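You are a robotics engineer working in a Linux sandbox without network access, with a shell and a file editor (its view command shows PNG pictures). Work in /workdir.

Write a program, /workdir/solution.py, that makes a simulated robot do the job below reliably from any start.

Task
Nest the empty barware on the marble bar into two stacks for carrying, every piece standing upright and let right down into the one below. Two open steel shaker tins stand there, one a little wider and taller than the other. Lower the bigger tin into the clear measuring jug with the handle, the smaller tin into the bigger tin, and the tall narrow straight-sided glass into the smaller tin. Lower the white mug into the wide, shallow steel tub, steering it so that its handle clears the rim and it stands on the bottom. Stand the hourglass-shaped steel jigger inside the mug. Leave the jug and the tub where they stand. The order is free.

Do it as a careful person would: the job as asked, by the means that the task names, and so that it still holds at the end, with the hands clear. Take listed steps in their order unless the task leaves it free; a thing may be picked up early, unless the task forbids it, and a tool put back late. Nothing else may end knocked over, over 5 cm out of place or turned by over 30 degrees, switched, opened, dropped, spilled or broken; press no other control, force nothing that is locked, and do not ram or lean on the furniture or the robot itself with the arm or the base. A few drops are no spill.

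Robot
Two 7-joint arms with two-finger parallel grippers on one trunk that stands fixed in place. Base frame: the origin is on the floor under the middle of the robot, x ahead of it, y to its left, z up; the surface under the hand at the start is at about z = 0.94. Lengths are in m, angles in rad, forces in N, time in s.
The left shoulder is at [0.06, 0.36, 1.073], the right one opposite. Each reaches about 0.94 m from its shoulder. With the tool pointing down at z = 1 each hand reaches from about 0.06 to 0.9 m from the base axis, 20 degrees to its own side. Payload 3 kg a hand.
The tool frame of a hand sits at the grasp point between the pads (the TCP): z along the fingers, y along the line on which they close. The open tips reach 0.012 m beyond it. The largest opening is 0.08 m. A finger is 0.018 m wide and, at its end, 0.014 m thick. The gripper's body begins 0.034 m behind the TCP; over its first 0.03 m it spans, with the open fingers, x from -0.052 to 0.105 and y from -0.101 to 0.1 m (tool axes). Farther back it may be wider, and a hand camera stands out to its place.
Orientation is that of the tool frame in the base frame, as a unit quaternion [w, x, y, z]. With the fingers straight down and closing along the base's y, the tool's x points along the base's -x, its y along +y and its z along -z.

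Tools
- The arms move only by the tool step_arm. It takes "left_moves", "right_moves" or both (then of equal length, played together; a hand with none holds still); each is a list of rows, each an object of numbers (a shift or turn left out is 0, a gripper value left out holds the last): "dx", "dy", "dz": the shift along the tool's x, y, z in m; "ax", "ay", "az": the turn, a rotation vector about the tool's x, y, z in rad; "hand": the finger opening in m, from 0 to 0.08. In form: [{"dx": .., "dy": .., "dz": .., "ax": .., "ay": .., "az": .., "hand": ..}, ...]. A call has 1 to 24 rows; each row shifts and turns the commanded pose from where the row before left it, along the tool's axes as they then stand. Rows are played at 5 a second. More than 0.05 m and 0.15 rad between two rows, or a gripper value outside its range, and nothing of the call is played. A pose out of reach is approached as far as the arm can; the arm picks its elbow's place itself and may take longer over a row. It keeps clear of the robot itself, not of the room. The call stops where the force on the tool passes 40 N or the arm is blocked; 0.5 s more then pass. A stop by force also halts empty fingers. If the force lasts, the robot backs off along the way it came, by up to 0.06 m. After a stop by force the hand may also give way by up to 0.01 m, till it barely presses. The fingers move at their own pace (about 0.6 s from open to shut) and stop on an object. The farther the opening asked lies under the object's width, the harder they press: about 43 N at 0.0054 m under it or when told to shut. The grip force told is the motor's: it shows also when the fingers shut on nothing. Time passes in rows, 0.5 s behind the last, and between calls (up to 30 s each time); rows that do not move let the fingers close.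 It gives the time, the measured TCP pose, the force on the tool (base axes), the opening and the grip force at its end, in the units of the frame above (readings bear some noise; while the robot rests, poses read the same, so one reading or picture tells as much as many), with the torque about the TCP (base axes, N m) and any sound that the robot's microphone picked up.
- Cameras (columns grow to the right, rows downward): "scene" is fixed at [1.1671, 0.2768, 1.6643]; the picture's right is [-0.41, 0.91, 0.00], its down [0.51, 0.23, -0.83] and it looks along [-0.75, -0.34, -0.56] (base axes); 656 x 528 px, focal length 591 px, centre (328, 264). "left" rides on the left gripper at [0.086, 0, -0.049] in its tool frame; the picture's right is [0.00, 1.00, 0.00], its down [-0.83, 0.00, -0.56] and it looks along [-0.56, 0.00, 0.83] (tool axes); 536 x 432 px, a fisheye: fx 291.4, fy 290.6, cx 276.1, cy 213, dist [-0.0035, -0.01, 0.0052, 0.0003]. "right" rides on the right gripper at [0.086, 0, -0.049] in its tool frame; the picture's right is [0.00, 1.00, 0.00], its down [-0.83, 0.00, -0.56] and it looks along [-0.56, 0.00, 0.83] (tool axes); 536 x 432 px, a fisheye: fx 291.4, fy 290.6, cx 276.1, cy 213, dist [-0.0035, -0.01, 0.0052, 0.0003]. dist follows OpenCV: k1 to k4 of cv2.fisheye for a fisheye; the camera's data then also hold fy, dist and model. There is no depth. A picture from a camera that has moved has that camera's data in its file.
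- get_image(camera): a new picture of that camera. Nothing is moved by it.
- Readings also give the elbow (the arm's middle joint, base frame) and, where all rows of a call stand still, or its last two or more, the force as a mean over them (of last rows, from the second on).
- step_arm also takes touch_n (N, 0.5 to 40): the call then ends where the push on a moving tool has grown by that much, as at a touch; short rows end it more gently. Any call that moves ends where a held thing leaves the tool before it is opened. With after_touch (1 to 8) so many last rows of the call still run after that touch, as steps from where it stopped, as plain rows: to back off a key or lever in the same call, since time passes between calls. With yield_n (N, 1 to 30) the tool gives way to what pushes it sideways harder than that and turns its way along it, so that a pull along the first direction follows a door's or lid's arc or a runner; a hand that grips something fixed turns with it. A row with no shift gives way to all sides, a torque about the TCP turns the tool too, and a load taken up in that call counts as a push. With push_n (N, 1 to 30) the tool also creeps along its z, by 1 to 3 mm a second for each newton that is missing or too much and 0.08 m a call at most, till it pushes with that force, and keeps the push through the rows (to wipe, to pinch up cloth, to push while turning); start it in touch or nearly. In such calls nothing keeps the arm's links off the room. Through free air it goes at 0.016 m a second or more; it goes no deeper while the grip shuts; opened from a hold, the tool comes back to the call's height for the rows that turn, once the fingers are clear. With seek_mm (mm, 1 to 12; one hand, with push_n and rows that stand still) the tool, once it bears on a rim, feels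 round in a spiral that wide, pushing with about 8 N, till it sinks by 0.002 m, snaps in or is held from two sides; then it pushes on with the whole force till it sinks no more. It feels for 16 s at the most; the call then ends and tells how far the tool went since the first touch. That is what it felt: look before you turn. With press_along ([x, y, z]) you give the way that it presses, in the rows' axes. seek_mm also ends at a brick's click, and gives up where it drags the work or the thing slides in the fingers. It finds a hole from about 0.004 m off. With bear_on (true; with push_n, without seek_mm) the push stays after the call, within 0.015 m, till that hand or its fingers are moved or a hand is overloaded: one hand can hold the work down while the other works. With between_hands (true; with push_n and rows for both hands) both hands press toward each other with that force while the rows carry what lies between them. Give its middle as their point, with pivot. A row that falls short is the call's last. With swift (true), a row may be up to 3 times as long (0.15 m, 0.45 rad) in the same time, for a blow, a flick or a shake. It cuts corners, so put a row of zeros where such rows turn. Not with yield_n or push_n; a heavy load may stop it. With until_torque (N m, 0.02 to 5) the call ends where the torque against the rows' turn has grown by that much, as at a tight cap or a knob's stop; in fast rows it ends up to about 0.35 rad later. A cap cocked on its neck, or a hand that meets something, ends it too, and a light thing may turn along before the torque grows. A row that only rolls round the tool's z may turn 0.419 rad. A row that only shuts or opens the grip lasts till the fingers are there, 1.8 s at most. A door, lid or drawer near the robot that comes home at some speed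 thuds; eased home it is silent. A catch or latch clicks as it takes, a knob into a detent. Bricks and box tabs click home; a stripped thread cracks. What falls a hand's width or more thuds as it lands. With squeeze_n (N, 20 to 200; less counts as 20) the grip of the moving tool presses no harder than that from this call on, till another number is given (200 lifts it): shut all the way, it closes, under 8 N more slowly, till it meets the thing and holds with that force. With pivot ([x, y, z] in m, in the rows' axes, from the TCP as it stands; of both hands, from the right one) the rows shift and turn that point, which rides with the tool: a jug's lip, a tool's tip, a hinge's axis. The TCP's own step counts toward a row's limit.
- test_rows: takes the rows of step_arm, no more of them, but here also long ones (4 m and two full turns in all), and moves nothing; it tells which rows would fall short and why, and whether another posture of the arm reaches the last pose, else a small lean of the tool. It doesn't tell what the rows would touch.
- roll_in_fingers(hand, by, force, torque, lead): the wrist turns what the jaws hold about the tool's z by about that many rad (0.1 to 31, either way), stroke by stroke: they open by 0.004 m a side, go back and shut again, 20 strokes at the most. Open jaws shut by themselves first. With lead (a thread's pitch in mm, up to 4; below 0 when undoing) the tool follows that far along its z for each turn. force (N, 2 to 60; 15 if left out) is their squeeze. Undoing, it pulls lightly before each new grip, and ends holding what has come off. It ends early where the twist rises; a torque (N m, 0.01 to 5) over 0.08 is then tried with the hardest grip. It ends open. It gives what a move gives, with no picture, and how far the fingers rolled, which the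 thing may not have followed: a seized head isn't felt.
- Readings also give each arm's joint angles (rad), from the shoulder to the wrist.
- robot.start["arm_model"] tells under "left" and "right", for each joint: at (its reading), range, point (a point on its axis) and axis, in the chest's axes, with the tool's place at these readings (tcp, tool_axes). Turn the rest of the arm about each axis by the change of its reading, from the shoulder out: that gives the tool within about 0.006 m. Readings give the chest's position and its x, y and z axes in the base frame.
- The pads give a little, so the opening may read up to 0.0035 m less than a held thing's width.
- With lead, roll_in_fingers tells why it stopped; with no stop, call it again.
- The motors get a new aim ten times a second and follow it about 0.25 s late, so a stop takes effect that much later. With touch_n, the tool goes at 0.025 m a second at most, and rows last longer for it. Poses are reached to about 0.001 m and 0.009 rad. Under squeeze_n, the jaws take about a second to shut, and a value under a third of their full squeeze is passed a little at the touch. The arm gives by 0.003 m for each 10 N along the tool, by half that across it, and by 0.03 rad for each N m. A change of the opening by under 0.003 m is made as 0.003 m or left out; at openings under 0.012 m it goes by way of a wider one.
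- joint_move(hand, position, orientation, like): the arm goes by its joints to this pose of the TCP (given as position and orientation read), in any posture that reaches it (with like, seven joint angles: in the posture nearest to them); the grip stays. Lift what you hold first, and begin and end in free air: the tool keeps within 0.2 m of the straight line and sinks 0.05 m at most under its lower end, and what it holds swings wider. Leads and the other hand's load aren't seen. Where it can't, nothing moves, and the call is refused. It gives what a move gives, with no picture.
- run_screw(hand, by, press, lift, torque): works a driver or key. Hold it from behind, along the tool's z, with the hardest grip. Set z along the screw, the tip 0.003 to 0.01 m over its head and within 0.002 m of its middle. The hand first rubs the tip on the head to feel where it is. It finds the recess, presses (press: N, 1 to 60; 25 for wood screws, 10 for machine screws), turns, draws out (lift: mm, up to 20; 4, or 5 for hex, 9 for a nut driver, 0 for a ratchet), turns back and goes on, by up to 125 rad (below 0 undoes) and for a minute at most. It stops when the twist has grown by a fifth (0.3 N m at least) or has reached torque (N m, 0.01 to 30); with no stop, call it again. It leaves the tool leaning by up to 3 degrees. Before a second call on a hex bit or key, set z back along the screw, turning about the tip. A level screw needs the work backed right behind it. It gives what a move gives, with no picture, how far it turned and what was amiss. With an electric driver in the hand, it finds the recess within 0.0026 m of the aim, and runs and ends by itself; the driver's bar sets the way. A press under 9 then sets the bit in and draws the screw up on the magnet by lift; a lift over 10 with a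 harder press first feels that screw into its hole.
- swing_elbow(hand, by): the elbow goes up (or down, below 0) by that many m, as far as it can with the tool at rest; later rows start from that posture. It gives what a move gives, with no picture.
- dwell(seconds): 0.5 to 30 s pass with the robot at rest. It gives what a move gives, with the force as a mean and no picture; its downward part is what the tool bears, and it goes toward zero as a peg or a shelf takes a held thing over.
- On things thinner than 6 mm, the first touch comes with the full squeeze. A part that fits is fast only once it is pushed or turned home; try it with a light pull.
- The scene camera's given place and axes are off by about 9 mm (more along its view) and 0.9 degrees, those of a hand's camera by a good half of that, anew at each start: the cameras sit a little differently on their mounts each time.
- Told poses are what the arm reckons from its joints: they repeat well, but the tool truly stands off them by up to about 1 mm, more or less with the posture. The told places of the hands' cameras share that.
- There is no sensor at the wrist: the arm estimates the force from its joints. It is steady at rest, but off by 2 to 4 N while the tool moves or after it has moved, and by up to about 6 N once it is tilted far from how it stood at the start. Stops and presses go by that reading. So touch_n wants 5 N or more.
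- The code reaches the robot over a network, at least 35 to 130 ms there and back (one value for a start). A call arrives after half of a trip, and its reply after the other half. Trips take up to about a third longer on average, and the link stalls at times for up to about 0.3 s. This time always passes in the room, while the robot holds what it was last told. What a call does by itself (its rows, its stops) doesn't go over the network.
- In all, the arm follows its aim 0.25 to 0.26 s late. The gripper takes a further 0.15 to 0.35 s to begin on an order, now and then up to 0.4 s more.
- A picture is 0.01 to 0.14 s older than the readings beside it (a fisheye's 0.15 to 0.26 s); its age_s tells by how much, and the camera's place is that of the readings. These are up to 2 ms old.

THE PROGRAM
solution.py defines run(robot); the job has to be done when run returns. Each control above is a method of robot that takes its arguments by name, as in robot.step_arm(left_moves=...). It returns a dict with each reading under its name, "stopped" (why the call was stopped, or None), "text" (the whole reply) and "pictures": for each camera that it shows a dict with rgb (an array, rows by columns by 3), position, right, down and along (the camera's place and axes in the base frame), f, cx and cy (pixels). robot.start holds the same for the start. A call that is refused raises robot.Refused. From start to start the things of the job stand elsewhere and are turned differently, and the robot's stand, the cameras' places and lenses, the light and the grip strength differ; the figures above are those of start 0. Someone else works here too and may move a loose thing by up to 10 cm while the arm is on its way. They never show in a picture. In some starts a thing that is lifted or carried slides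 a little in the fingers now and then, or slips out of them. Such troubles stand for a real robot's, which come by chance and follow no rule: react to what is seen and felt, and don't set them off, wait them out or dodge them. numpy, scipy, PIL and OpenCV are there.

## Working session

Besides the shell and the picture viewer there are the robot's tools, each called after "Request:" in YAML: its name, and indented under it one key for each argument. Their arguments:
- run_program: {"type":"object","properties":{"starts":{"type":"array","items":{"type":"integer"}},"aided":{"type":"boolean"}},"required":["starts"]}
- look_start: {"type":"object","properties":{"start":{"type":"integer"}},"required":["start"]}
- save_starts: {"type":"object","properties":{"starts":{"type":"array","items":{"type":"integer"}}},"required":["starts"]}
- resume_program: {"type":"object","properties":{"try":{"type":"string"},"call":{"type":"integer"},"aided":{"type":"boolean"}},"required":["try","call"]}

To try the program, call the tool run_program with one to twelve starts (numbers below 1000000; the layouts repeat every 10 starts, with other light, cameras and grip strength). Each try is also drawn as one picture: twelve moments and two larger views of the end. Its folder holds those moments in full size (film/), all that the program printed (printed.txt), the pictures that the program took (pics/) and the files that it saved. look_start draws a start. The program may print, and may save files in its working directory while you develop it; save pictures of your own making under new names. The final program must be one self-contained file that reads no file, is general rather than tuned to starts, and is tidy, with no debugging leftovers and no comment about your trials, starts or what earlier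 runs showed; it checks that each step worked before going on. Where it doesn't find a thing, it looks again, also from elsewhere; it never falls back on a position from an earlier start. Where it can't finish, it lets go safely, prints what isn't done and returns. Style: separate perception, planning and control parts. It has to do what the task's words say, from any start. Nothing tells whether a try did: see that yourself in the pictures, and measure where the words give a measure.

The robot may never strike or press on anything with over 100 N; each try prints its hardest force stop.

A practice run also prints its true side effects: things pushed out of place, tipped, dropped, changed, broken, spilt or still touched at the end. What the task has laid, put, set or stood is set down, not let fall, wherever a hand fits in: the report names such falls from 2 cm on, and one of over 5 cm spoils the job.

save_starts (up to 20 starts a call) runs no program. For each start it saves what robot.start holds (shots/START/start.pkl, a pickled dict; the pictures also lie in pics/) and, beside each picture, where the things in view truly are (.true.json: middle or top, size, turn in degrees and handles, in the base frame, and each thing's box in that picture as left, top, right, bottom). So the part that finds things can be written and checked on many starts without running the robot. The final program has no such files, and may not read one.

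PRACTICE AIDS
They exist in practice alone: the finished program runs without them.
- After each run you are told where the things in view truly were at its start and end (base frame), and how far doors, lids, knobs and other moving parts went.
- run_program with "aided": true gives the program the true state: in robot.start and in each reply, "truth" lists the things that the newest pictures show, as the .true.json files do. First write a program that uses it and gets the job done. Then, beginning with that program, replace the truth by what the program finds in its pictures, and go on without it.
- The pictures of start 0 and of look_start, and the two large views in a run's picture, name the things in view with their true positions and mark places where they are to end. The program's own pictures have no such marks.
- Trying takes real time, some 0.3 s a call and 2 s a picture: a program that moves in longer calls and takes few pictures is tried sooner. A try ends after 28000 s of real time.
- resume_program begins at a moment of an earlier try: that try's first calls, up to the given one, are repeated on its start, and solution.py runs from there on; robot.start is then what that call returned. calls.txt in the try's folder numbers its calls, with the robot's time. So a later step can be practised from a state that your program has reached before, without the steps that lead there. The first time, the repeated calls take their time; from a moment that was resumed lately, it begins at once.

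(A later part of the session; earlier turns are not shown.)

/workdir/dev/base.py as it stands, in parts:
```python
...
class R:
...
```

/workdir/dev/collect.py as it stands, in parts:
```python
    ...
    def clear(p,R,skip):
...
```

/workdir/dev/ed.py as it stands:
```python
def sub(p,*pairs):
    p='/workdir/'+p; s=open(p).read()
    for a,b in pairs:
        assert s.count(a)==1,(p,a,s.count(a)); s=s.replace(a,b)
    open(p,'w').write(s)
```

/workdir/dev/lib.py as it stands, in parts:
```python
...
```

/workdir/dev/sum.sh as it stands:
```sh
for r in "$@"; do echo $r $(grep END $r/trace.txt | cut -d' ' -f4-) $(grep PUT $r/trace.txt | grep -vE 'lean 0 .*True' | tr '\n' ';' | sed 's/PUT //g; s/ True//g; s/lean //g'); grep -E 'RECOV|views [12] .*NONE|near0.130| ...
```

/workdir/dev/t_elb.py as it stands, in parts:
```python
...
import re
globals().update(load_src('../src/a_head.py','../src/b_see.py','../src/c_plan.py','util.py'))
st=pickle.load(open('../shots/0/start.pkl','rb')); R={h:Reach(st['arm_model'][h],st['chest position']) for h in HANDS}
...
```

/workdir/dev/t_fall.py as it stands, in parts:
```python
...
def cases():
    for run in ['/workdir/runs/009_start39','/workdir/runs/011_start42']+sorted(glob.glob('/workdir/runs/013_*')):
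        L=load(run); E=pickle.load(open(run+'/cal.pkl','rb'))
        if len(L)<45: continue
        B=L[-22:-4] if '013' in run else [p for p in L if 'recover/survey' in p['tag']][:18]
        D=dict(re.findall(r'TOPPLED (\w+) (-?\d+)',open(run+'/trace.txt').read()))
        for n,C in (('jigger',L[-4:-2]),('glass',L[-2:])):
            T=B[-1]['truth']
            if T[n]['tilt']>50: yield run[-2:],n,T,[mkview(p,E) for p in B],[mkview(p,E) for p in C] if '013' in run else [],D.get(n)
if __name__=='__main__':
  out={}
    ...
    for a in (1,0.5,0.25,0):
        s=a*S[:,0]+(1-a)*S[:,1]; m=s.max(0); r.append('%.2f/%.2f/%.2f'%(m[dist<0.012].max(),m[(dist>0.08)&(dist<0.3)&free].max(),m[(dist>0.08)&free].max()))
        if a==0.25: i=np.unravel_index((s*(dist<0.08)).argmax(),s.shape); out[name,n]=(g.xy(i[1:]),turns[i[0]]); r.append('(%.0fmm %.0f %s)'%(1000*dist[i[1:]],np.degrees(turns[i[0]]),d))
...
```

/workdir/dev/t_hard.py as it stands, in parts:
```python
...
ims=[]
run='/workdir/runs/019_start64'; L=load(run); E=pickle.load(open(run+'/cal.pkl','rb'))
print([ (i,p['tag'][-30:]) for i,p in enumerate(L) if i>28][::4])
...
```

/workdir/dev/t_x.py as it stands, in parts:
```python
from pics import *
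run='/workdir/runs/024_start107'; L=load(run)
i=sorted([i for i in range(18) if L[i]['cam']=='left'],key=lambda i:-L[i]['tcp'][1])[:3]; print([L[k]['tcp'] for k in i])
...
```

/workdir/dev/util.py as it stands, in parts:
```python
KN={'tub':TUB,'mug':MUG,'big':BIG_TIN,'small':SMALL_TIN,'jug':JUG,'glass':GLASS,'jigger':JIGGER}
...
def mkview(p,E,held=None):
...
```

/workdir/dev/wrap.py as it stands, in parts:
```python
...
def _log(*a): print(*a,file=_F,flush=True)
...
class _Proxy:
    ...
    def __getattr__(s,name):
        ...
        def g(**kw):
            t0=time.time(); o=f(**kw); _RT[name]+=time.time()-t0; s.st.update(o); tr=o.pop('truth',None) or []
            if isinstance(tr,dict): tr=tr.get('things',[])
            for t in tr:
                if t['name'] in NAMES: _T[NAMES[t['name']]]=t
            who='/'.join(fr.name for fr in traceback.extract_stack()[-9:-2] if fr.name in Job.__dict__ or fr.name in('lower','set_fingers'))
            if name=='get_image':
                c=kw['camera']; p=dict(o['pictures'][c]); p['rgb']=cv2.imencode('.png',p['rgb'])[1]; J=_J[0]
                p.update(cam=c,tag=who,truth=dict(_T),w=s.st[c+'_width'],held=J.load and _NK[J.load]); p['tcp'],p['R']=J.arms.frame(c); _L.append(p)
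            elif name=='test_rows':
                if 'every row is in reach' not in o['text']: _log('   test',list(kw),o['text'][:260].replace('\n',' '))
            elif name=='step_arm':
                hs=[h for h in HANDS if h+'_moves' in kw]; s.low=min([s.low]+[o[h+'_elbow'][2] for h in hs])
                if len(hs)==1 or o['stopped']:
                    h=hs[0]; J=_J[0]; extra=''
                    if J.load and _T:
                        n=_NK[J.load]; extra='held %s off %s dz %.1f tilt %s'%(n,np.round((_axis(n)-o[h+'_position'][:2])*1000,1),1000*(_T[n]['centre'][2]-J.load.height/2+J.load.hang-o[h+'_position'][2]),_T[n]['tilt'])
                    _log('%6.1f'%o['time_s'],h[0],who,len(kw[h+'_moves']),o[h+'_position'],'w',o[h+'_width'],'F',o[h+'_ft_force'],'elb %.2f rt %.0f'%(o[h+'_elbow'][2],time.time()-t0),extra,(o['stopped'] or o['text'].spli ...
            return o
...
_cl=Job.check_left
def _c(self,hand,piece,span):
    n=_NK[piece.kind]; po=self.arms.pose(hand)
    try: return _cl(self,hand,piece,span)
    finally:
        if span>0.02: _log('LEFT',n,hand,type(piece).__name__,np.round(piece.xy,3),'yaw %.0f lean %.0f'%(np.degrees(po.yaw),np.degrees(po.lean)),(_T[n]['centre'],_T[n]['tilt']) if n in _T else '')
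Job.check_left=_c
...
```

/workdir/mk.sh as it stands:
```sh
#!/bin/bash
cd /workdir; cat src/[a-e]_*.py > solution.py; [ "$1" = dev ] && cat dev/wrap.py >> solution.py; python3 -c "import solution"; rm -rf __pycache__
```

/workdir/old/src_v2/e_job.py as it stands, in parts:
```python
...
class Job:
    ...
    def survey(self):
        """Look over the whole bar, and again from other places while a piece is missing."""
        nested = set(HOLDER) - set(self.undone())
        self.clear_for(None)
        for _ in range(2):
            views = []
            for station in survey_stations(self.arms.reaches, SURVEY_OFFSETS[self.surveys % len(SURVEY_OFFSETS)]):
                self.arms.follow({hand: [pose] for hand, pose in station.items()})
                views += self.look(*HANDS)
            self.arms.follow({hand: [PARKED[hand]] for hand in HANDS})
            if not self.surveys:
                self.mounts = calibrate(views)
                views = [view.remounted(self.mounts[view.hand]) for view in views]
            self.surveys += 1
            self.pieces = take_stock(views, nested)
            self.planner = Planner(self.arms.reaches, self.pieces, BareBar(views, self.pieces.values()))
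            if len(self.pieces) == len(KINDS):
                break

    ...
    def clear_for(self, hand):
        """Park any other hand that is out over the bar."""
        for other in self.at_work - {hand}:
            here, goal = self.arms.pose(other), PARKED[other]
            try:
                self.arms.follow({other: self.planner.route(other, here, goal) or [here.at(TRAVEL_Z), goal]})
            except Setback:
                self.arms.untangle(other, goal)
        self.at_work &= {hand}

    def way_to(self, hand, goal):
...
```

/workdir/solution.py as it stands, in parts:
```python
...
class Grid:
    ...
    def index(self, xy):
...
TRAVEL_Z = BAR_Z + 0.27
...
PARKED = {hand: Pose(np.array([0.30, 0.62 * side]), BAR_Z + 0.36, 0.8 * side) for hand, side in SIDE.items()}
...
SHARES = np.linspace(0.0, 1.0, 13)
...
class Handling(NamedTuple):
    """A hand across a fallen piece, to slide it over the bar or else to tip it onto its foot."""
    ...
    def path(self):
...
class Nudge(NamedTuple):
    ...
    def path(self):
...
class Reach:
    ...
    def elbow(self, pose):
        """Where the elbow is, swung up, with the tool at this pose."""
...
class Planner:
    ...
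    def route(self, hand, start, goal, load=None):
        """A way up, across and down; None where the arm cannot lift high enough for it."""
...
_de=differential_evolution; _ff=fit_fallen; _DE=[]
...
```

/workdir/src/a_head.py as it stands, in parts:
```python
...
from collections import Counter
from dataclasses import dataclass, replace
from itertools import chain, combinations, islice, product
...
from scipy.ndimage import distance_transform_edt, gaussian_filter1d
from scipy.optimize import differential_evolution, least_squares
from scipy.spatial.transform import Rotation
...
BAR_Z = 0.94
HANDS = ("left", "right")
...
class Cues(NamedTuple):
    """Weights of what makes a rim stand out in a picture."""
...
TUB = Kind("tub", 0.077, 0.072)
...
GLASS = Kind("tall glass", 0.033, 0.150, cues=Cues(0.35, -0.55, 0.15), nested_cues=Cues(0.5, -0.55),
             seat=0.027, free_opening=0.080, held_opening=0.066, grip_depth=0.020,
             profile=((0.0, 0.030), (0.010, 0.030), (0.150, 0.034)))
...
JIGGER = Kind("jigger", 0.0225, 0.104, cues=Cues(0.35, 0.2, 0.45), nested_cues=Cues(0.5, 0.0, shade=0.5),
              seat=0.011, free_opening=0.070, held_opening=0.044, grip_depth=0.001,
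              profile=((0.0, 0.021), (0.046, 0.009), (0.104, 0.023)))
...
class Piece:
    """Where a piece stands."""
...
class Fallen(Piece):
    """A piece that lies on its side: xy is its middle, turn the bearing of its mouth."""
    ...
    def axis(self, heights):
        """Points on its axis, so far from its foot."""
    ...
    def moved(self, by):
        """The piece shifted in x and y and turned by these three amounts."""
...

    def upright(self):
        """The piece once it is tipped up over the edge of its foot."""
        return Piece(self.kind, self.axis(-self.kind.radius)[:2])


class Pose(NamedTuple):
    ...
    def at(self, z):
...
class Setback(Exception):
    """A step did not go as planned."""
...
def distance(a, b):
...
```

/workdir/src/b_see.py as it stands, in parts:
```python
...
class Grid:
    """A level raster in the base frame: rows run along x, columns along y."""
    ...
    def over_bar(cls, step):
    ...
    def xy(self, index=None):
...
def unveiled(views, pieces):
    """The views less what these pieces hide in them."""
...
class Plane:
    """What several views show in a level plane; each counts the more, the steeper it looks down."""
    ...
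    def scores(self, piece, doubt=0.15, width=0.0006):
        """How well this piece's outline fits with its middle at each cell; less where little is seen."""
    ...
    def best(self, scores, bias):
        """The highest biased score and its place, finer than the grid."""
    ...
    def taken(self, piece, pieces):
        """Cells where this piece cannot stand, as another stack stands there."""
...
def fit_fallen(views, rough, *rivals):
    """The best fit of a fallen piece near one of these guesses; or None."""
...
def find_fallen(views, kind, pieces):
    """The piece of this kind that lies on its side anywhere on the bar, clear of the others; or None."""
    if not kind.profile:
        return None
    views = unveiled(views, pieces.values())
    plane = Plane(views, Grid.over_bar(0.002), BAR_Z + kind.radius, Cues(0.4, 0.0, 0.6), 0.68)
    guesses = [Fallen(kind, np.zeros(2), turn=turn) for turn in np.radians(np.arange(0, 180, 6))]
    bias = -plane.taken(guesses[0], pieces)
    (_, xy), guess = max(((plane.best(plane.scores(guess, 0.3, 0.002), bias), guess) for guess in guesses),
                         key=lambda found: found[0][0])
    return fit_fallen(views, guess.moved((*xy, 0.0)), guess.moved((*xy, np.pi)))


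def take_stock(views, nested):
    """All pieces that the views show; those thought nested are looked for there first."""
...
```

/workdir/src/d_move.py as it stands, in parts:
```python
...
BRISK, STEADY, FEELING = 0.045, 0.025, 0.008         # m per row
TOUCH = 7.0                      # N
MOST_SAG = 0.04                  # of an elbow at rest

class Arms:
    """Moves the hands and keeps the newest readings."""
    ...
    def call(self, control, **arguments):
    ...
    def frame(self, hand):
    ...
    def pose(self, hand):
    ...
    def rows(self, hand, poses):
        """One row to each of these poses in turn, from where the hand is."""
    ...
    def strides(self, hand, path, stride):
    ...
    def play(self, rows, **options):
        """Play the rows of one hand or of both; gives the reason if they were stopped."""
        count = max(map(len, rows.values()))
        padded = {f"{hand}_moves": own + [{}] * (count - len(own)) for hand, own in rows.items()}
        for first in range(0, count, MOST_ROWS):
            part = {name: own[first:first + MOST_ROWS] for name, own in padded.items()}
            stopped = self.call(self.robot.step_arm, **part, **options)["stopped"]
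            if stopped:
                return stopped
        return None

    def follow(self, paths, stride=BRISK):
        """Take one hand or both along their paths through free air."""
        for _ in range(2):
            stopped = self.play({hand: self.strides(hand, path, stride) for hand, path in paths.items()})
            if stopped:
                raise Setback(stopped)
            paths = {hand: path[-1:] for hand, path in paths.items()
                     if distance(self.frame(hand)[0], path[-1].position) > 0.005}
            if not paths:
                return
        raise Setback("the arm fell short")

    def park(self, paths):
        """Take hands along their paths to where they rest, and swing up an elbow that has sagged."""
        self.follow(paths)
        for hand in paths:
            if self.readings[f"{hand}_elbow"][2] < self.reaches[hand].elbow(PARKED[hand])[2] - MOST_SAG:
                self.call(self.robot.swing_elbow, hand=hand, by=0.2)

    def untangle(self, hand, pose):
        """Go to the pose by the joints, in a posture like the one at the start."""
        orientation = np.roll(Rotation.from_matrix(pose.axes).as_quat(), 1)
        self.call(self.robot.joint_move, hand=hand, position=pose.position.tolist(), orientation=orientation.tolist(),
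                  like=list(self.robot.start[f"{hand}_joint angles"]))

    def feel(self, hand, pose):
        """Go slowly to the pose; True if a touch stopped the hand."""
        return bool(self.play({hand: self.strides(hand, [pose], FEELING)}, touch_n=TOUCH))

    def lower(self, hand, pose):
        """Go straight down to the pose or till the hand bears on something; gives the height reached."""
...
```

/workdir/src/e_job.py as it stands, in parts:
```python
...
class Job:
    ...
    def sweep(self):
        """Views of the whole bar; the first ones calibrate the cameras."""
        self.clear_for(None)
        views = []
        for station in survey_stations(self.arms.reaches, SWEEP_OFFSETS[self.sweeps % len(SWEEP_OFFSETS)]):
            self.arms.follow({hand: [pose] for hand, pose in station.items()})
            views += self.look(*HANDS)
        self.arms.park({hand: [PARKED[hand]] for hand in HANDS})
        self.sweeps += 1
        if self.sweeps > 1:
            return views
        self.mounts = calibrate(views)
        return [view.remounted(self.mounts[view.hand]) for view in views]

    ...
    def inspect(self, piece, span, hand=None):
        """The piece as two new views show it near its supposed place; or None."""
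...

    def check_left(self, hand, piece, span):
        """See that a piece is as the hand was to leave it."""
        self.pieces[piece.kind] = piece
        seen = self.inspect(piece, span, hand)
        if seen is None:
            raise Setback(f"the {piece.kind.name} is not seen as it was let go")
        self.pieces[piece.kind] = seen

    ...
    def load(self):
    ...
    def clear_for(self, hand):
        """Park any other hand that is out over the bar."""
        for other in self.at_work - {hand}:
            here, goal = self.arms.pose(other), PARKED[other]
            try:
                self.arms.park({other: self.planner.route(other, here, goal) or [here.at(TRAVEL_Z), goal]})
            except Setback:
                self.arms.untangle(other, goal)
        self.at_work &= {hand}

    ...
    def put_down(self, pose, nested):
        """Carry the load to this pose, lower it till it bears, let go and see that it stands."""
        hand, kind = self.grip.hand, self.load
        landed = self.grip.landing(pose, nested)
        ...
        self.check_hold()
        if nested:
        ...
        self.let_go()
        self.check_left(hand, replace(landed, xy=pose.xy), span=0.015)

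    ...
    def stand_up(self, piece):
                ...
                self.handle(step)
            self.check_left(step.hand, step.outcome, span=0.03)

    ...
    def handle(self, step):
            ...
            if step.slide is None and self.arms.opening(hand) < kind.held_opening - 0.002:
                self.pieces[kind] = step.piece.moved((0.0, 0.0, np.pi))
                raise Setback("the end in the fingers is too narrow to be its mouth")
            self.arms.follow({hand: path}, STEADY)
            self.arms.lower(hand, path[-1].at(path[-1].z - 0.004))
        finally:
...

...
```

```bash
cd /workdir; bash dev/sum.sh runs/026_* | grep -vE 'RECOVER dropped|near0.130|near0.030|LEFT .* Fallen' | sed "s/{'step.*}//; s/array//; s/   */ /g" | cut -c1-125
```

```text
runs/026_start80 sim 556 lowest elbow 1.252 big right -10 yaw 77 -> 35;
RECOVER the bigger tin is not seen where it was
DROPPED jigger 16 [0.567, -0.089, 0.962] 89
 FALLEN jigger views 18 pic 54 [0.84 0.75] (([ 0.569, -0.089]), 173) ([0.567, -0.089, 0.962], 89)
 FALLEN jigger views 2 pic 56 [0.94] (([0.469, 0.056]), 173) ([0.468, 0.056, 0.962], 89)
LEFT jigger left Piece [0.543 0.046] yaw -187 lean 48 ([0.54, 0.055, 0.992], 0)
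RECOVER stopped in row 6 (right hand): the held thing left the tool; the commanded pose is now the measured one
 FALLEN jigger views 18 pic 79 [0.8 0.73] (([0.501, 0.116]), 123) ([0.499, 0.116, 0.962], 89)
DROPPED glass 15 [0.376, 0.098, 1.015] 0
LEFT jigger right Piece [0.542 0.053] yaw 123 lean 48 ([0.54, 0.053, 0.992], 0)
runs/026_start81 sim 501 lowest elbow 1.184 mug right -10 yaw -9 -> 19;
DROPPED jigger 8 [0.552, 0.06, 0.962] 89
 FALLEN jigger views 18 pic 51 [0.79 0.81] (([0.551, 0.059]), 298) ([0.552, 0.06, 0.962], 89)
 FALLEN jigger views 2 pic 53 [0.84] (([0.55 , 0.107]), 331) ([0.55, 0.108, 0.962], 89)
LEFT jigger left Piece [0.484 0.143] yaw -29 lean 60 ([0.485, 0.143, 0.992], 0)
DROPPED glass 13 [0.458, 0.381, 0.972] 89
 FALLEN glass views 18 pic 81 [0.84 0.61] (([0.458, 0.382]), 70) ([0.458, 0.381, 0.972], 89)
LEFT glass left Piece [0.42 0.281] yaw 70 lean 48 ([0.424, 0.287, 1.015], 0)
runs/026_start82 sim 388 lowest elbow 1.337 
DROPPED jigger 8 [0.634, -0.141, 1.026] 52
 FALLEN jigger views 18 pic 51 [0.48 0.55] NONE ([0.634, -0.141, 1.026], 52)
 FALLEN jigger views 18 pic 71 [0.47 0.5 ] NONE ([0.634, -0.141, 1.026], 52)
DROPPED glass 10 [0.44, 0.22, 1.015] 0
runs/026_start83 sim 462 lowest elbow 1.243 jigger right 18 yaw 43 -> 7;
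RECOVER the smaller tin is not seen where it was
DROPPED jigger 8 [0.642, 0.119, 0.962] 89
 FALLEN jigger views 18 pic 54 [0.78 0.97] (([0.641, 0.12 ]), 175) ([0.642, 0.119, 0.962], 89)
 FALLEN jigger views 2 pic 56 [0.95] (([0.641, 0.124]), 265) ([0.642, 0.121, 0.962], 89)
LEFT jigger left Piece [0.647 0.198] yaw 85 lean -90 ([0.65, 0.196, 0.992], 0)
DROPPED glass 10 [0.4, 0.077, 1.015] 0
runs/026_start84 sim 337 lowest elbow 1.257 mug right -10 yaw 22 -> 9;
DROPPED jigger 8 [0.576, -0.163, 0.992] 0
DROPPED glass 14 [0.327, 0.055, 1.015] 0
RECOVER stopped in row 5 (right hand): the held thing left the tool; the commanded pose is now the measured one
runs/026_start85 sim 629 lowest elbow 1.070 
DROPPED jigger 8 [0.866, -0.066, 0.962] 89
 FALLEN jigger views 18 pic 51 [0.28 0.26] NONE ([0.866, -0.066, 0.962], 89)
 FALLEN jigger views 18 pic 71 [0.4 0.4] NONE ([0.866, -0.066, 0.962], 89)
DROPPED glass 15 [0.334, 0.007, 0.972] 89
 FALLEN glass views 18 pic 95 [0.49 0.66] (([0.333, 0.008]), 241) ([0.334, 0.007, 0.972], 89)
 FALLEN jigger views 18 pic 95 [0.6 0.73] (([ 0.866, -0.064]), 314) ([0.866, -0.066, 0.962], 89)
RECOVER neither hand can get at it as it lies
 FALLEN jigger views 2 pic 97 [0.78] (([ 0.868, -0.06 ]), 322) ([0.866, -0.066, 0.962], 89)
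 FALLEN jigger views 2 pic 99 [0.86] (([0.617, 0.035]), 315) ([0.618, 0.035, 0.962], 89)
LEFT jigger right Piece [0.564 0.087] yaw -45 lean 48 ([0.565, 0.087, 0.992], 0)
 FALLEN glass views 2 pic 103 [1.06] (([0.385, 0.108]), 243) ([0.385, 0.107, 0.972], 89)
LEFT glass left Piece [0.434 0.204] yaw -117 lean 90 ([0.428, 0.191, 1.015], 0)
runs/026_start86 sim 433 lowest elbow 1.255 
RECOVER the bigger tin is not seen where it was
DROPPED jigger 8 [0.719, 0.071, 0.962] 89
 FALLEN jigger views 18 pic 54 [0.71 1. ] (([0.731, 0.123]), 347) ([0.732, 0.121, 0.962], 89)
 FALLEN jigger views 2 pic 56 [0.84] (([0.529, 0.027]), 46) ([0.529, 0.026, 0.962], 89)
LEFT jigger left Piece [ 0.478 -0.027] yaw 46 lean 48 ([0.479, -0.027, 0.992], 0)
DROPPED glass 8 [0.384, 0.241, 1.015] 0
runs/026_start87 sim 514 lowest elbow 1.215 jigger right 10 yaw 7 -> 13;jigger right 10 yaw 7 -> 45 False;jigger right 18 yaw
DROPPED jigger 8 [0.584, -0.093, 0.962] 89
 FALLEN jigger views 18 pic 51 [0.76 0.88] (([ 0.585, -0.096]), 187) ([0.584, -0.093, 0.962], 89)
 FALLEN jigger views 2 pic 53 [0.87] (([ 0.551, -0.233]), 126) ([0.551, -0.233, 0.962], 89)
LEFT jigger right Piece [ 0.594 -0.294] yaw -54 lean -90 ([0.595, -0.293, 0.992], 0)
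RECOVER the jigger bore on something before it was down
 SEE near0.015 jigger views 2 pic 59 score -0.01/0.06 [0.598 0.1783] NONE err 25.0
DROPPED glass 8 [0.383, 0.147, 1.015] 0
runs/026_start88 sim 400 lowest elbow 1.294 
DROPPED jigger 10 [0.929, -0.05, 0.962] 89
 FALLEN jigger views 18 pic 51 [0.35 0.38] NONE ([0.929, -0.05, 0.962], 89)
 FALLEN jigger views 18 pic 71 [0.46 0.47] NONE ([0.929, -0.05, 0.962], 89)
DROPPED glass 10 [0.349, 0.268, 1.015] 0
runs/026_start89 sim 310 lowest elbow 1.229 mug right 18 yaw 54 -> -4;jigger right 18 yaw 10 -> -4;
DROPPED jigger 18 [0.826, -0.225, 0.992] 0
DROPPED glass 18 [0.509, 0.103, 1.015] 0
```

```bash
cd /workdir && grep -B12 -A12 'RECOVER the jigger bore' runs/026_start87/trace.txt | sed 's/work.nest.//; s/ elb [0-9.]* rt [0-9]*//' | cut -c1-190
```

```text
LEFT jigger right Piece [ 0.594 -0.294] yaw -54 lean -90 ([0.595, -0.293, 0.992], 0)
 319.3 r pick_up/set_fingers 5 [0.526, -0.2318, 1.21] w 0.0695 F [-1.5, -0.2, -0.6]  
 321.3 r pick_up/travel 7 [0.5957, -0.2931, 1.0997] w 0.0695 F [-0.6, -0.7, 0.4]  
   SEE near0.030 jigger views 1 pic 56 score 0.51/0.18 [ 0.5967 -0.2924] ok err 1.8
 323.2 r pick_up/descend/lower 1 [0.5973, -0.2923, 1.1001] w 0.0695 F [-0.4, -0.6, 0.2]  
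 326.0 r pick_up/descend/lower 8 [0.5962, -0.2921, 1.0421] w 0.0695 F [-1.1, 0.1, 0.8]  
 328.0 r pick_up/set_fingers 5 [0.5962, -0.2921, 1.0424] w 0.044 F [-1.0, 0.2, 0.8]  
PUT jigger right lean 10 yaw 7 -> 13 True
 332.8 r nest/put_down/travel 20 [0.7767, -0.198, 1.1622] w 0.0435 F [-0.2, -0.2, -1.3] held jigger off [ 4.3 -4. ] dz 1.8 tilt 8 
   SEE near0.030NL mug views 1 pic 57 score 0.69/0.58 [ 0.7748 -0.1987] ok err 1.3
 334.7 r nest/put_down/lower 1 [0.7749, -0.1987, 1.1615] w 0.0435 F [-0.3, -0.2, -0.6] held jigger off [ 5.1 -4.3] dz 2.5 tilt 9 
 336.8 r nest/put_down/lower 15 [0.7749, -0.199, 1.1363] w 0.0435 F [-0.4, -0.8, 0.9] held jigger off [ 5.1 -4. ] dz 2.7 tilt 9 stopped in row 5 (right hand): the force on the tool changed b
RECOVER the jigger bore on something before it was down
PUT jigger right lean 10 yaw 7 -> 45 False
 342.4 r set_aside/put_down/travel 24 [0.6055, 0.1707, 1.193] w 0.0435 F [0.2, -1.3, 0.6] held jigger off [ 6.5 -0.7] dz 2.0 tilt 8 
 343.6 r set_aside/put_down/travel 2 [0.6004, 0.1801, 1.2083] w 0.0435 F [-0.8, -0.2, -0.3] held jigger off [ 6.6 -1.1] dz 2.7 tilt 8 
 344.7 r set_aside/put_down/lower 1 [0.6005, 0.1806, 1.2086] w 0.0435 F [-0.6, -0.4, -0.3] held jigger off [ 6.5 -1.6] dz 2.4 tilt 9 
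 352.1 r set_aside/put_down/lower 22 [0.6006, 0.1797, 1.0435] w 0.0433 F [-1.1, -0.4, 4.9] held jigger off [9.4 0.3] dz 2.5 tilt 12 
 353.1 r set_aside/put_down/lower 1 [0.6009, 0.1793, 1.0435] w 0.0433 F [-0.2, -1.1, 0.0] held jigger off [9.1 0.7] dz 2.5 tilt 12 stopped in row 1 (right hand): the force on the tool change
 355.1 r set_aside/put_down/let_go/set_fingers 5 [0.6009, 0.1793, 1.0435] w 0.0704 F [0.0, -1.2, -0.8] held jigger off [22.1  1.7] dz -0.5 tilt 0 
 357.4 r put_down/check_left/inspect/travel 8 [0.6075, 0.0883, 1.2099] w 0.0704 F [-0.6, -0.3, -0.1]  
 360.3 r put_down/check_left/inspect/travel 6 [0.5078, 0.187, 1.2101] w 0.0704 F [0.3, -1.4, 0.6]  
   SEE near0.015 jigger views 2 pic 59 score -0.01/0.06 [0.598  0.1783] NONE err 25.0
 366.6 r recover/withdraw/clear_for 23 [0.2982, -0.6196, 1.2988] w 0.0704 F [-1.0, -0.8, -0.1]  
   SEE bar tub views 18 pic 77 score 0.64/0.29 [ 0.7787 -0.1789] ok err 1.3
```

```bash
cd /workdir && grep -E 'elb 1\.([01][0-9])' runs/026_*/trace.txt | sed 's/trace.txt//; s/runs.//; s/ F \[[^]]*\]//' | cut -c1-130; grep -h 'put_down/let_go.*held [jg]' runs/026_start8[59]/trace.txt | cut -c1-170; cd dev; cat > t_far.py <<'EOF'
from t_fall import *
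def more():
    for run in sorted(glob.glob('/workdir/runs/026_*'))+['/workdir/runs/019_start64']+['/workdir/runs/022_start6%d'%i for i in (5,9)]+['/workdir/runs/024_start107']:
        F=re.findall(r'FALLEN (\w+) views 18 pic (\d+)',open(run+'/trace.txt').read())[:4]
        if not F or run.endswith('82'): continue
        L=load(run); E=pickle.load(open(run+'/cal.pkl','rb'))
        for n,i in F: i=int(i); yield run[-11:].replace('start',''),n,L[i]['truth'],[mkview(p,E) for p in L[i-17:i+1]]
if __name__=='__main__':
  for name,n,T,V in more():
    k=KN[n]; P={KN[m]:Piece(KN[m],axis(T,m),m in('big','small','mug'),np.radians(T[m]['yaw']) if KN[m].handle else None) for m in KN if m!=n and T[m]['tilt']<20 and m!='jigger'}
    W=unveiled(V,P.values()); r=[]
    for fl,doubt in ((0.68,0.3),(0.68,0.1),(0.58,0.3),(0.5,0.3)):
        pl=Plane(W,Grid.over_bar(0.002),BAR_Z+k.radius,Cues(0.4,0,0.6),fl); G=[Fallen(k,np.zeros(2),turn=t) for t in np.radians(np.arange(0,180,6))]
        m=np.max([pl.scores(g,doubt,0.002) for g in G],0)-pl.taken(G[0],P); d=distance(pl.grid.xy(),T[n]['centre'][:2]); r.append('%.2f/%.2f'%(m[d<0.017].max(),m[d>0.06].max()))
    print(name,n,T[n]['centre'][:2],*r,flush=True)
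EOF
timeout 570 python3 t_far.py
```

```text
026_start81/: 452.7 l work/nest/stand_up/handle 13 [0.4196, 0.2768, 1.0839] w 0.0667 elb 1.19 rt 8  
026_start81/: 453.4 l work/nest/stand_up/handle/lower 1 [0.4189, 0.2773, 1.0839] w 0.0667 elb 1.18 rt 1  
026_start81/: 454.5 l work/nest/stand_up/handle/lower 1 [0.4191, 0.277, 1.0834] w 0.0667 elb 1.19 rt 2  stopped in row 1 (left han
026_start81/: 456.2 l work/nest/stand_up/handle/set_fingers 5 [0.4191, 0.2771, 1.0834] w 0.0797 elb 1.18 rt 3  
026_start85/: 537.7 l work/nest/stand_up/handle 13 [0.4368, 0.2088, 1.0794] w 0.0657 elb 1.07 rt 9  
026_start85/: 538.6 l work/nest/stand_up/handle/lower 1 [0.4365, 0.208, 1.0802] w 0.0657 elb 1.08 rt 3  
026_start85/: 539.6 l work/nest/stand_up/handle/lower 1 [0.4366, 0.2084, 1.0794] w 0.0657 elb 1.08 rt 3  stopped in row 1 (left ha
026_start85/: 541.6 l work/nest/stand_up/handle/set_fingers 5 [0.4366, 0.2082, 1.0794] w 0.0796 elb 1.09 rt 6  
 576.6 l nest/put_down/let_go/set_fingers 5 [0.3884, -0.1245, 1.0971] w 0.08 F [0.7, -1.9, -0.8] elb 1.38 rt 6 held glass off [-0.4 -0.5] dz 0.9 tilt 1 
 619.1 r nest/put_down/let_go/set_fingers 5 [0.6874, -0.3418, 1.0533] w 0.0701 F [-0.2, -0.6, -0.2] elb 1.36 rt 2 held jigger off [-0.4 -1.2] dz 0.7 tilt 0 
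 228.9 r nest/put_down/let_go/set_fingers 5 [0.8605, -0.4199, 1.054] w 0.0701 F [0.8, 2.6, -0.1] elb 1.26 rt 3 held jigger off [-2.5 -0.1] dz -0.0 tilt 0 
 300.5 r nest/put_down/let_go/set_fingers 5 [0.419, -0.2265, 1.0973] w 0.0799 F [1.3, 0.7, 0.5] elb 1.39 rt 4 held glass off [-2.  -0.5] dz 0.7 tilt 1 
026_80 jigger [0.567, -0.089] 0.36/0.29 0.38/0.34 0.37/0.28 0.37/0.30
026_80 jigger [0.499, 0.116] 0.41/0.29 0.42/0.34 0.42/0.29 0.43/0.30
026_81 jigger [0.552, 0.06] 0.38/0.29 0.40/0.30 0.38/0.31 0.38/0.32
026_81 glass [0.458, 0.381] 0.45/0.31 0.47/0.38 0.45/0.32 0.44/0.31
026_83 jigger [0.642, 0.119] 0.42/0.30 0.44/0.32 0.42/0.31 0.42/0.31
026_85 jigger [0.866, -0.066] 0.16/0.29 0.29/0.34 0.32/0.31 0.33/0.32
026_85 jigger [0.866, -0.066] 0.18/0.28 0.32/0.31 0.35/0.29 0.35/0.31
026_85 glass [0.334, 0.007] 0.36/0.33 0.38/0.37 0.36/0.31 0.36/0.33
026_85 jigger [0.866, -0.066] 0.28/0.27 0.38/0.32 0.37/0.29 0.37/0.30
026_86 jigger [0.732, 0.121] 0.34/0.32 0.37/0.38 0.38/0.34 0.40/0.33
026_87 jigger [0.584, -0.093] 0.33/0.29 0.34/0.32 0.34/0.31 0.37/0.32
026_88 jigger [0.929, -0.05] 0.03/0.28 0.07/0.32 0.32/0.28 0.43/0.30
026_88 jigger [0.929, -0.05] 0.01/0.28 0.03/0.33 0.23/0.28 0.37/0.28
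019_64 glass [0.382, 0.362] 0.59/0.35 0.61/0.41 0.58/0.33 0.55/0.34
019_64 jigger [0.647, -0.186] 0.35/0.31 0.37/0.37 0.36/0.34 0.37/0.34
022_65 jigger [0.632, -0.06] 0.47/0.33 0.49/0.36 0.47/0.35 0.46/0.36
022_65 jigger [0.358, -0.049] 0.42/0.31 0.46/0.35 0.44/0.33 0.45/0.34
022_65 jigger [0.358, -0.049] 0.42/0.30 0.45/0.32 0.42/0.33 0.43/0.35
022_65 jigger [0.358, -0.049] 0.48/0.35 0.52/0.43 0.50/0.37 0.50/0.36
022_69 jigger [0.704, -0.038] 0.38/0.31 0.41/0.35 0.40/0.32 0.41/0.32
022_69 jigger [0.496, -0.214] 0.40/0.33 0.43/0.37 0.38/0.33 0.37/0.31
022_69 jigger [0.496, -0.214] 0.37/0.31 0.40/0.33 0.37/0.32 0.35/0.32
022_69 jigger [0.496, -0.214] 0.38/0.31 0.41/0.36 0.37/0.33 0.36/0.33
24_107 jigger [0.588, 0.007] 0.38/0.33 0.39/0.34 0.37/0.34 0.36/0.34
24_107 jigger [0.611, 0.031] 0.41/0.33 0.43/0.38 0.42/0.35 0.43/0.34
```

```bash
cd /workdir && python3 - <<'EOF'
import sys; sys.path.insert(0,'dev')
from ed import sub
sub('src/b_see.py',
("Cues(0.4, 0.0, 0.6), 0.68)","Cues(0.4, 0.0, 0.6), 0.55)"),
("""    bias = -plane.taken(guesses[0], pieces)
    (_, xy), guess = max(((plane.best(plane.scores(guess, 0.3, 0.002), bias), guess) for guess in guesses),
                         key=lambda found: found[0][0])
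    return fit_fallen(views, guess.moved((*xy, 0.0)), guess.moved((*xy, np.pi)))
""","""    scores = np.array([plane.scores(guess, 0.3, 0.002) for guess in guesses]) - plane.taken(guesses[0], pieces)
    for _ in range(3):
        best, *cell = np.unravel_index(scores.argmax(), scores.shape)
        rough = replace(guesses[best], xy=plane.grid.xy(cell))
        if piece := fit_fallen(views, rough, rough.reversed()):
            return piece
        scores[:, distance(plane.grid.xy(), rough.xy) < 0.02] = -1.0
    return None
"""))
sub('src/a_head.py',('''    def upright(self):
''','''    def reversed(self):
        return replace(self, turn=self.turn + np.pi)

    def upright(self):
'''))
sub('src/d_move.py',
('''    def park(self, paths):
        """Take hands along their paths to where they rest, and swing up an elbow that has sagged."""
        self.follow(paths)
        for hand in paths:
            if self.readings[f"{hand}_elbow"][2] < self.reaches[hand].elbow(PARKED[hand])[2] - MOST_SAG:
                self.call(self.robot.swing_elbow, hand=hand, by=0.2)
''','''    def keep_elbows_up(self):
        for hand in HANDS:
            sag = self.reaches[hand].elbow(self.pose(hand))[2] - self.readings[f"{hand}_elbow"][2]
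            if sag > MOST_SAG:
                self.call(self.robot.swing_elbow, hand=hand, by=float(sag))
'''),
("""            if not paths:
                return
""","""            if not paths:
                return self.keep_elbows_up()
"""),
("# of an elbow at rest","# of an elbow under its highest place"))
sub('src/e_job.py',
("self.arms.park({hand: [PARKED[hand]] for hand in HANDS})","self.arms.follow({hand: [PARKED[hand]] for hand in HANDS})"),
("self.arms.park({other: self.planner.route(","self.arms.follow({other: self.planner.route("),
("step.piece.moved((0.0, 0.0, np.pi))","step.piece.reversed()"),
("""            self.arms.follow({hand: path}, STEADY)
            self.arms.lower""","""            for first in range(1, len(path), 3):
                self.arms.follow({hand: path[first:first + 3]}, STEADY)
            self.arms.lower"""))
EOF
./mk.sh && cat >> solution.py <<'EOF'

def run(robot):
    global MOST_SAG
    A=Arms(robot); h='left'; A.follow({k:[PARKED[k]] for k in HANDS})
    def rep(): return '%.2f'%A.readings['left_elbow'][2]
    _k=A.keep_elbows_up
    def k():
        a=rep(); p=A.frame(h)[0]; _k(); print(a if a==rep() else '%s>%s(%.1fmm)'%(a,rep(),1000*distance(p,A.frame(h)[0])),end=' ')
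    A.keep_elbows_up=k
    for xy,turn,yaw,sl in (((0.458,0.382),70,0,42),((0.385,0.108),243,-2*np.pi,0),((0.641,0.124),265,-np.pi,0),((0.34,0.18),-146,0,42)):
      H=Handling(Fallen(GLASS if xy[0]<0.6 else JIGGER,np.array(xy),turn=np.radians(turn)),h,0.138 if xy[0]<0.6 else 0.1,yaw,np.radians(sl)); path=[p.at(p.z+0.14-0.07*s) for p,s in zip(H.path,SHARES)]
      for sag in (9,0.04):
        try:
            MOST_SAG=sag; A.follow({h:[path[0].at(1.25),path[0]]})
            for i in range(1,13,3): A.follow({h:path[i:i+3]},STEADY)
            print(np.round(A.readings['left_joint angles'],1),end=' ')
        except Setback as e: print(e)
        MOST_SAG=0.04
        try: A.follow({h:[A.pose(h).at(1.26),PARKED[h]]})
        except Setback as e: print(e); A.untangle(h,PARKED[h])
        print()
EOF
cd dev; cat > t_false.py <<'EOF'
from t_far import *
G=take_stock.__globals__; _de=G['differential_evolution']; R=[]
def de(*a,**k):
    r=_de(*a,**k); R.append(round(-float(r.fun),2)); return r
G['differential_evolution']=de; seen=set()
for name,n,T,V in more():
    if name in seen: continue
    seen.add(name)
    P={KN[m]:Piece(KN[m] if T[m]['tilt']<20 else replace(TUB,name=m,radius=0.085),axis(T,m),m in('big','small','mug'),np.radians(T[m]['yaw']) if KN[m].handle else None) for m in KN}
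    for k in (JIGGER,GLASS):
        R.clear(); f=find_fallen(V,replace(k,name='x'),P); print(name,k.name,R,f and f.xy,flush=True)
EOF
timeout 1500 python3 t_false.py > false.txt 2>&1 &
```

```text
(no output)
```

Request:
run_program:
  starts: [4]
  aided: true

```text
start 4: the program ran to its end; ended at 140 s after 64 calls; force stops 0; side effects: none; picture: runs/027_start4/film.png
truly, at the start (base frame, m): extra large spare shaker tin middle [0.309, 0.047, 0.997], turned -24.0 degrees; measuring jug middle [0.406, -0.193, 1.012], turned -96.0 degrees; shaker tin middle [0.685, -0.108, 0.99], turned 97.0 degrees; tall spoon glass middle [0.266, 0.211, 1.015], turned -148.0 degrees; mug middle [0.242, -0.288, 0.987], turned 19.0 degrees; steel ice tub middle [0.593, -0.278, 0.976], turned 1.0 degrees; steel jigger middle [0.577, -0.139, 0.992], turned -75.0 degrees; steel pourer middle [0.877, 0.103, 1.257], turned -88.0 degrees; steel ice tongs middle [0.559, -0.522, 0.951], turned -82.0 degrees; coaster middle [0.39, -0.53, 0.943], turned -78.0 degrees; steel screw cap middle [0.868, 0.008, 1.104], turned -90.0 degrees
truly, at the end (base frame, m): extra large spare shaker tin middle [0.309, 0.047, 0.997], turned -24.0 degrees; measuring jug middle [0.406, -0.193, 1.012], turned -96.0 degrees; shaker tin middle [0.685, -0.108, 0.99], turned 97.0 degrees; tall spoon glass middle [0.266, 0.211, 1.015], turned -148.0 degrees; mug middle [0.242, -0.288, 0.987], turned 19.0 degrees; steel ice tub middle [0.593, -0.278, 0.976], turned 1.0 degrees; steel jigger middle [0.577, -0.139, 0.992], turned -75.0 degrees; coaster middle [0.39, -0.53, 0.943], turned -78.0 degrees; bar spoon middle [0.515, 0.518, 0.945], turned -86.0 degrees; steel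 ice tongs middle [0.559, -0.522, 0.951], turned -82.0 degrees
truly, parts that move: white flip lid turns from 0 (shut) to 165 (open) degrees: -0 at the start, -0 to -0 on the way, -0 at the end
1.40 1.40 1.39 1.38 1.37 [ 0.  -0.6  0.5  2.5 -0.6  1.3  1.8] 1.35 
1.39 1.39 1.39 1.38 1.38 [ 0.2 -0.6  0.3  2.5 -0.7  1.4  1.9] 1.33>1.38(0.8mm) 
1.40 1.39 1.39 1.39 1.39 [ 0.7 -0.1 -0.8  2.3  1.1  2.  -2.3] 1.38 
1.38 1.38 1.39 1.40 1.39 [ 0.  -0.  -0.2  2.3  1.1  2.  -2.3] 1.37 
1.24 1.28 1.32 1.33 1.31 [-2.3 -0.6  2.   1.9  1.8  2.1  0.9] 1.36 
1.18>1.35(0.7mm) 1.36 1.37 1.36 1.32 [-2.5 -0.5  2.3  1.9  1.7  2.   0.9] 1.28>1.33(0.3mm) 
1.31 1.26 1.21 1.16 1.15 [-1.3  1.4  2.   2.1 -0.4  1.8 -1.4] 1.28>1.33(0.8mm) 
1.32>1.34(0.3mm) 1.30>1.34(0.5mm) 1.31>1.35(0.5mm) 1.35>1.39(0.4mm) 1.40 [-2.3  0.2  2.4  2.1  0.4  1.9 -2.4] 1.28>1.33(0.6mm)
```

```bash
cd /workdir && sed -n '/^def run(robot):$/,$p' solution.py | awk '/^def run/{n++} n==2' > dev/elbow_test.py && python3 - <<'EOF'
import sys; sys.path.insert(0,'dev')
from ed import sub
sub('src/a_head.py',("from dataclasses import","from contextlib import suppress\nfrom dataclasses import"))
s=open('src/d_move.py').read()
a=s.index('    def follow('); b=s.index('    def untangle(')
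s=s[:a]+'''    def follow(self, paths, stride=BRISK):
        """Take one hand or both along their paths through free air."""
        due = paths
        for _ in range(2):
            if stopped := self.play({hand: self.strides(hand, path, stride) for hand, path in due.items()}):
                raise Setback(stopped)
            due = {hand: path[-1:] for hand, path in due.items()
                   if distance(self.frame(hand)[0], path[-1].position) > 0.005}
        if due:
            raise Setback("the arm fell short")
        for hand in paths:
            self.keep_elbow_up(hand)

    def keep_elbow_up(self, hand):
        sag = self.reaches[hand].elbow(self.pose(hand))[2] - self.readings[f"{hand}_elbow"][2]
        if sag > MOST_SAG:
            with suppress(Setback):
                self.call(self.robot.swing_elbow, hand=hand, by=float(sag))

    def park(self, hand, path):
        """Take the hand to its rest; by the joints if it is stopped or its upper arm is wound up."""
        try:
            self.follow({hand: path})
        except Setback:
            self.untangle(hand, path[-1])
        if abs(self.readings[f"{hand}_joint angles"][2]) > MOST_TWIST:
            with suppress(Setback):
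                self.untangle(hand, path[-1])

'''+s[b:]
open('src/d_move.py','w').write(s)
sub('src/d_move.py',("count = max(map(len, rows.values()))","count = max(map(len, rows.values()), default=0)"),
("under its highest place\n","under its highest place\nMOST_TWIST = 1.2                 # rad, of an upper arm at rest\n"))
sub('src/e_job.py',("""            try:
                self.arms.follow({other: self.planner.route(other, here, goal) or [here.at(TRAVEL_Z), goal]})
            except Setback:
                self.arms.untangle(other, goal)
""","""            self.arms.park(other, self.planner.route(other, here, goal) or [here.at(TRAVEL_Z), goal])
"""),
("def check_left(self, hand, piece, span):","def check_left(self, hand, piece):"),
("seen = self.inspect(piece, span, hand)","seen = self.inspect(piece, 0.015 if piece.nested else 0.04, hand)"),
("replace(landed, xy=pose.xy), span=0.015)","replace(landed, xy=pose.xy))"),
("step.outcome, span=0.03)","step.outcome)"))
sub('dev/wrap.py',("def _c(self,hand,piece,span):","def _c(self,hand,piece):"),("_cl(self,hand,piece,span)","_cl(self,hand,piece)"),("if span>0.02:","if not piece.nested:"),
("            elif name=='test_rows':","            elif name in('swing_elbow','joint_move'): _log('SWING',name,kw['hand'],who,round(kw.get('by',0),2),o[kw['hand']+'_elbow'],o[kw['hand']+'_joint angles'],o['stopped'])\n            elif name=='test_rows':"))
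sub('dev/elbow_test.py',("_k=A.keep_elbows_up","_k=A.keep_elbow_up"),("def k():","def k(h):"),("_k();","_k(h);"),("A.keep_elbows_up=k","A.keep_elbow_up=k"),
("try: A.follow({h:[A.pose(h).at(1.26),PARKED[h]]})","try: A.park(h,[A.pose(h).at(1.26),PARKED[h]]); print(np.round(A.readings['left_joint angles'][:3],1),end=' ')"))
EOF
./mk.sh; (echo; cat dev/elbow_test.py) >> solution.py; python3 -B -c "import solution"; cat dev/false.txt
```

```text
026_80 jigger [0.23, 0.21, 0.34, 0.35, 0.19, 0.19] None
026_80 tall glass [0.31, 0.35, 0.28, 0.4, 0.47, 0.35] None
026_81 jigger [0.45, 0.53, 0.34, 0.35, 0.44, 0.48] None
026_81 tall glass [0.21, 0.22, 0.19, 0.25, 0.3, 0.3] None
026_83 jigger [0.36, 0.38, 0.47, 0.51, 0.31, 0.36] None
026_83 tall glass [0.44, 0.49, 0.56, 0.57, 0.46, 0.45] None
026_85 jigger [0.43, 0.52, 0.28, 0.26, 0.36, 0.34] None
026_85 tall glass [0.37, 0.45, 0.27, 0.25, 0.24, 0.33] None
026_86 jigger [0.47, 0.51, 0.23, 0.25, 0.47, 0.48] None
026_86 tall glass [0.16, 0.17, 0.21, 0.29, 0.31, 0.33] None
026_87 jigger [0.46, 0.5, 0.34, 0.41, 0.37, 0.38] None
026_87 tall glass [0.47, 0.45, 0.47, 0.46, 0.38, 0.36] None
026_88 jigger [0.3, 0.35, 0.35, 0.38, 0.36, 0.34] None
026_88 tall glass [0.37, 0.3, 0.32, 0.37, 0.36, 0.23] None
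019_64 jigger [0.46, 0.49, 0.2, 0.22, 0.21, 0.21] None
019_64 tall glass [0.22, 0.3, 0.25, 0.26, 0.16, 0.2] None
022_65 jigger [0.46, 0.53, 0.29, 0.31, 0.46, 0.5] None
022_65 tall glass [0.23, 0.24, 0.44, 0.38, 0.27, 0.41] None
022_69 jigger [0.29, 0.27, 0.5, 0.54, 0.21, 0.13] None
022_69 tall glass [0.38, 0.28, 0.39, 0.44, 0.35, 0.37] None
24_107 jigger [0.46, 0.51, 0.37, 0.37, 0.31, 0.34] None
24_107 tall glass [0.3, 0.27, 0.28, 0.32, 0.12, 0.2] None
```

Request:
run_program:
  starts: [4]
  aided: true

```text
start 4: the program ran to its end; ended at 139 s after 59 calls; force stops 0; side effects: none; picture: runs/028_start4/film.png
truly, at the start (base frame, m): extra large spare shaker tin middle [0.309, 0.047, 0.997], turned -24.0 degrees; measuring jug middle [0.406, -0.193, 1.012], turned -96.0 degrees; shaker tin middle [0.685, -0.108, 0.99], turned 97.0 degrees; tall spoon glass middle [0.266, 0.211, 1.015], turned -148.0 degrees; mug middle [0.242, -0.288, 0.987], turned 19.0 degrees; steel ice tub middle [0.593, -0.278, 0.976], turned 1.0 degrees; steel jigger middle [0.577, -0.139, 0.992], turned -75.0 degrees; steel pourer middle [0.877, 0.103, 1.257], turned -88.0 degrees; steel ice tongs middle [0.559, -0.522, 0.951], turned -82.0 degrees; coaster middle [0.39, -0.53, 0.943], turned -78.0 degrees; steel screw cap middle [0.868, 0.008, 1.104], turned -90.0 degrees
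truly, at the end (base frame, m): extra large spare shaker tin middle [0.309, 0.047, 0.997], turned -24.0 degrees; measuring jug middle [0.406, -0.193, 1.012], turned -96.0 degrees; shaker tin middle [0.685, -0.108, 0.99], turned 97.0 degrees; tall spoon glass middle [0.266, 0.211, 1.015], turned -148.0 degrees; mug middle [0.242, -0.288, 0.987], turned 19.0 degrees; steel ice tub middle [0.593, -0.278, 0.976], turned 1.0 degrees; steel jigger middle [0.577, -0.139, 0.992], turned -75.0 degrees; coaster middle [0.39, -0.53, 0.943], turned -78.0 degrees; bar spoon middle [0.515, 0.518, 0.945], turned -86.0 degrees; steel ice tongs middle [0.559, -0.522, 0.951], turned -82.0 degrees
truly, parts that move: white flip lid turns from 0 (shut) to 165 (open) degrees: -0 at the start, -0 to -0 on the way, -0 at the end
1.40 1.40 1.39 1.38 1.37 [ 0.  -0.6  0.5  2.5 -0.6  1.3  1.8] 1.35 [ 0.2 -0.8 -0.6] 
1.39 1.39 1.39 1.38 1.38 [ 0.2 -0.6  0.3  2.5 -0.7  1.4  1.9] 1.33>1.38(0.8mm) [-0.4 -0.6 -0.3] 
1.40 1.39 1.39 1.39 1.39 [ 0.7 -0.1 -0.8  2.3  1.1  2.  -2.3] 1.38 [-1.  -0.6  0.1] 
1.38 1.38 1.39 1.40 1.39 [ 0.  -0.  -0.2  2.3  1.1  2.  -2.3] 1.37 [-1.3 -0.6  0.3] 
1.24 1.29 1.32 1.33 1.31 [-2.4 -0.6  2.1  1.9  1.8  2.1  0.9] 1.36 [-1.7 -0.7  0.5] 
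1.18>1.35(1.2mm) 1.36 1.37 1.36 1.32 [-2.5 -0.5  2.3  1.9  1.7  2.   0.9] 1.28>1.33(1.0mm) [-0.2 -0.7 -0.4] 
1.36 1.35 1.35 1.36 1.38 [ 1.3 -0.4 -1.1  2.1  0.3  1.8 -2.3] 1.38 [-0.4 -0.6 -0.2] 
1.35 1.35 1.36 1.38 1.39 [ 1.  -0.2 -0.9  2.1  0.4  1.9 -2.4] 1.38 [-0.5 -0.6 -0.2]
```

```bash
cd /workdir; sleep 200; cat dev/false.txt | tail -n +9
```

```text
026_86 jigger [0.47, 0.51, 0.23, 0.25, 0.47, 0.48] None
026_86 tall glass [0.16, 0.17, 0.21, 0.29, 0.31, 0.33] None
026_87 jigger [0.46, 0.5, 0.34, 0.41, 0.37, 0.38] None
026_87 tall glass [0.47, 0.45, 0.47, 0.46, 0.38, 0.36] None
026_88 jigger [0.3, 0.35, 0.35, 0.38, 0.36, 0.34] None
026_88 tall glass [0.37, 0.3, 0.32, 0.37, 0.36, 0.23] None
019_64 jigger [0.46, 0.49, 0.2, 0.22, 0.21, 0.21] None
019_64 tall glass [0.22, 0.3, 0.25, 0.26, 0.16, 0.2] None
022_65 jigger [0.46, 0.53, 0.29, 0.31, 0.46, 0.5] None
022_65 tall glass [0.23, 0.24, 0.44, 0.38, 0.27, 0.41] None
022_69 jigger [0.29, 0.27, 0.5, 0.54, 0.21, 0.13] None
022_69 tall glass [0.38, 0.28, 0.39, 0.44, 0.35, 0.37] None
24_107 jigger [0.46, 0.51, 0.37, 0.37, 0.31, 0.34] None
24_107 tall glass [0.3, 0.27, 0.28, 0.32, 0.12, 0.2] None
```

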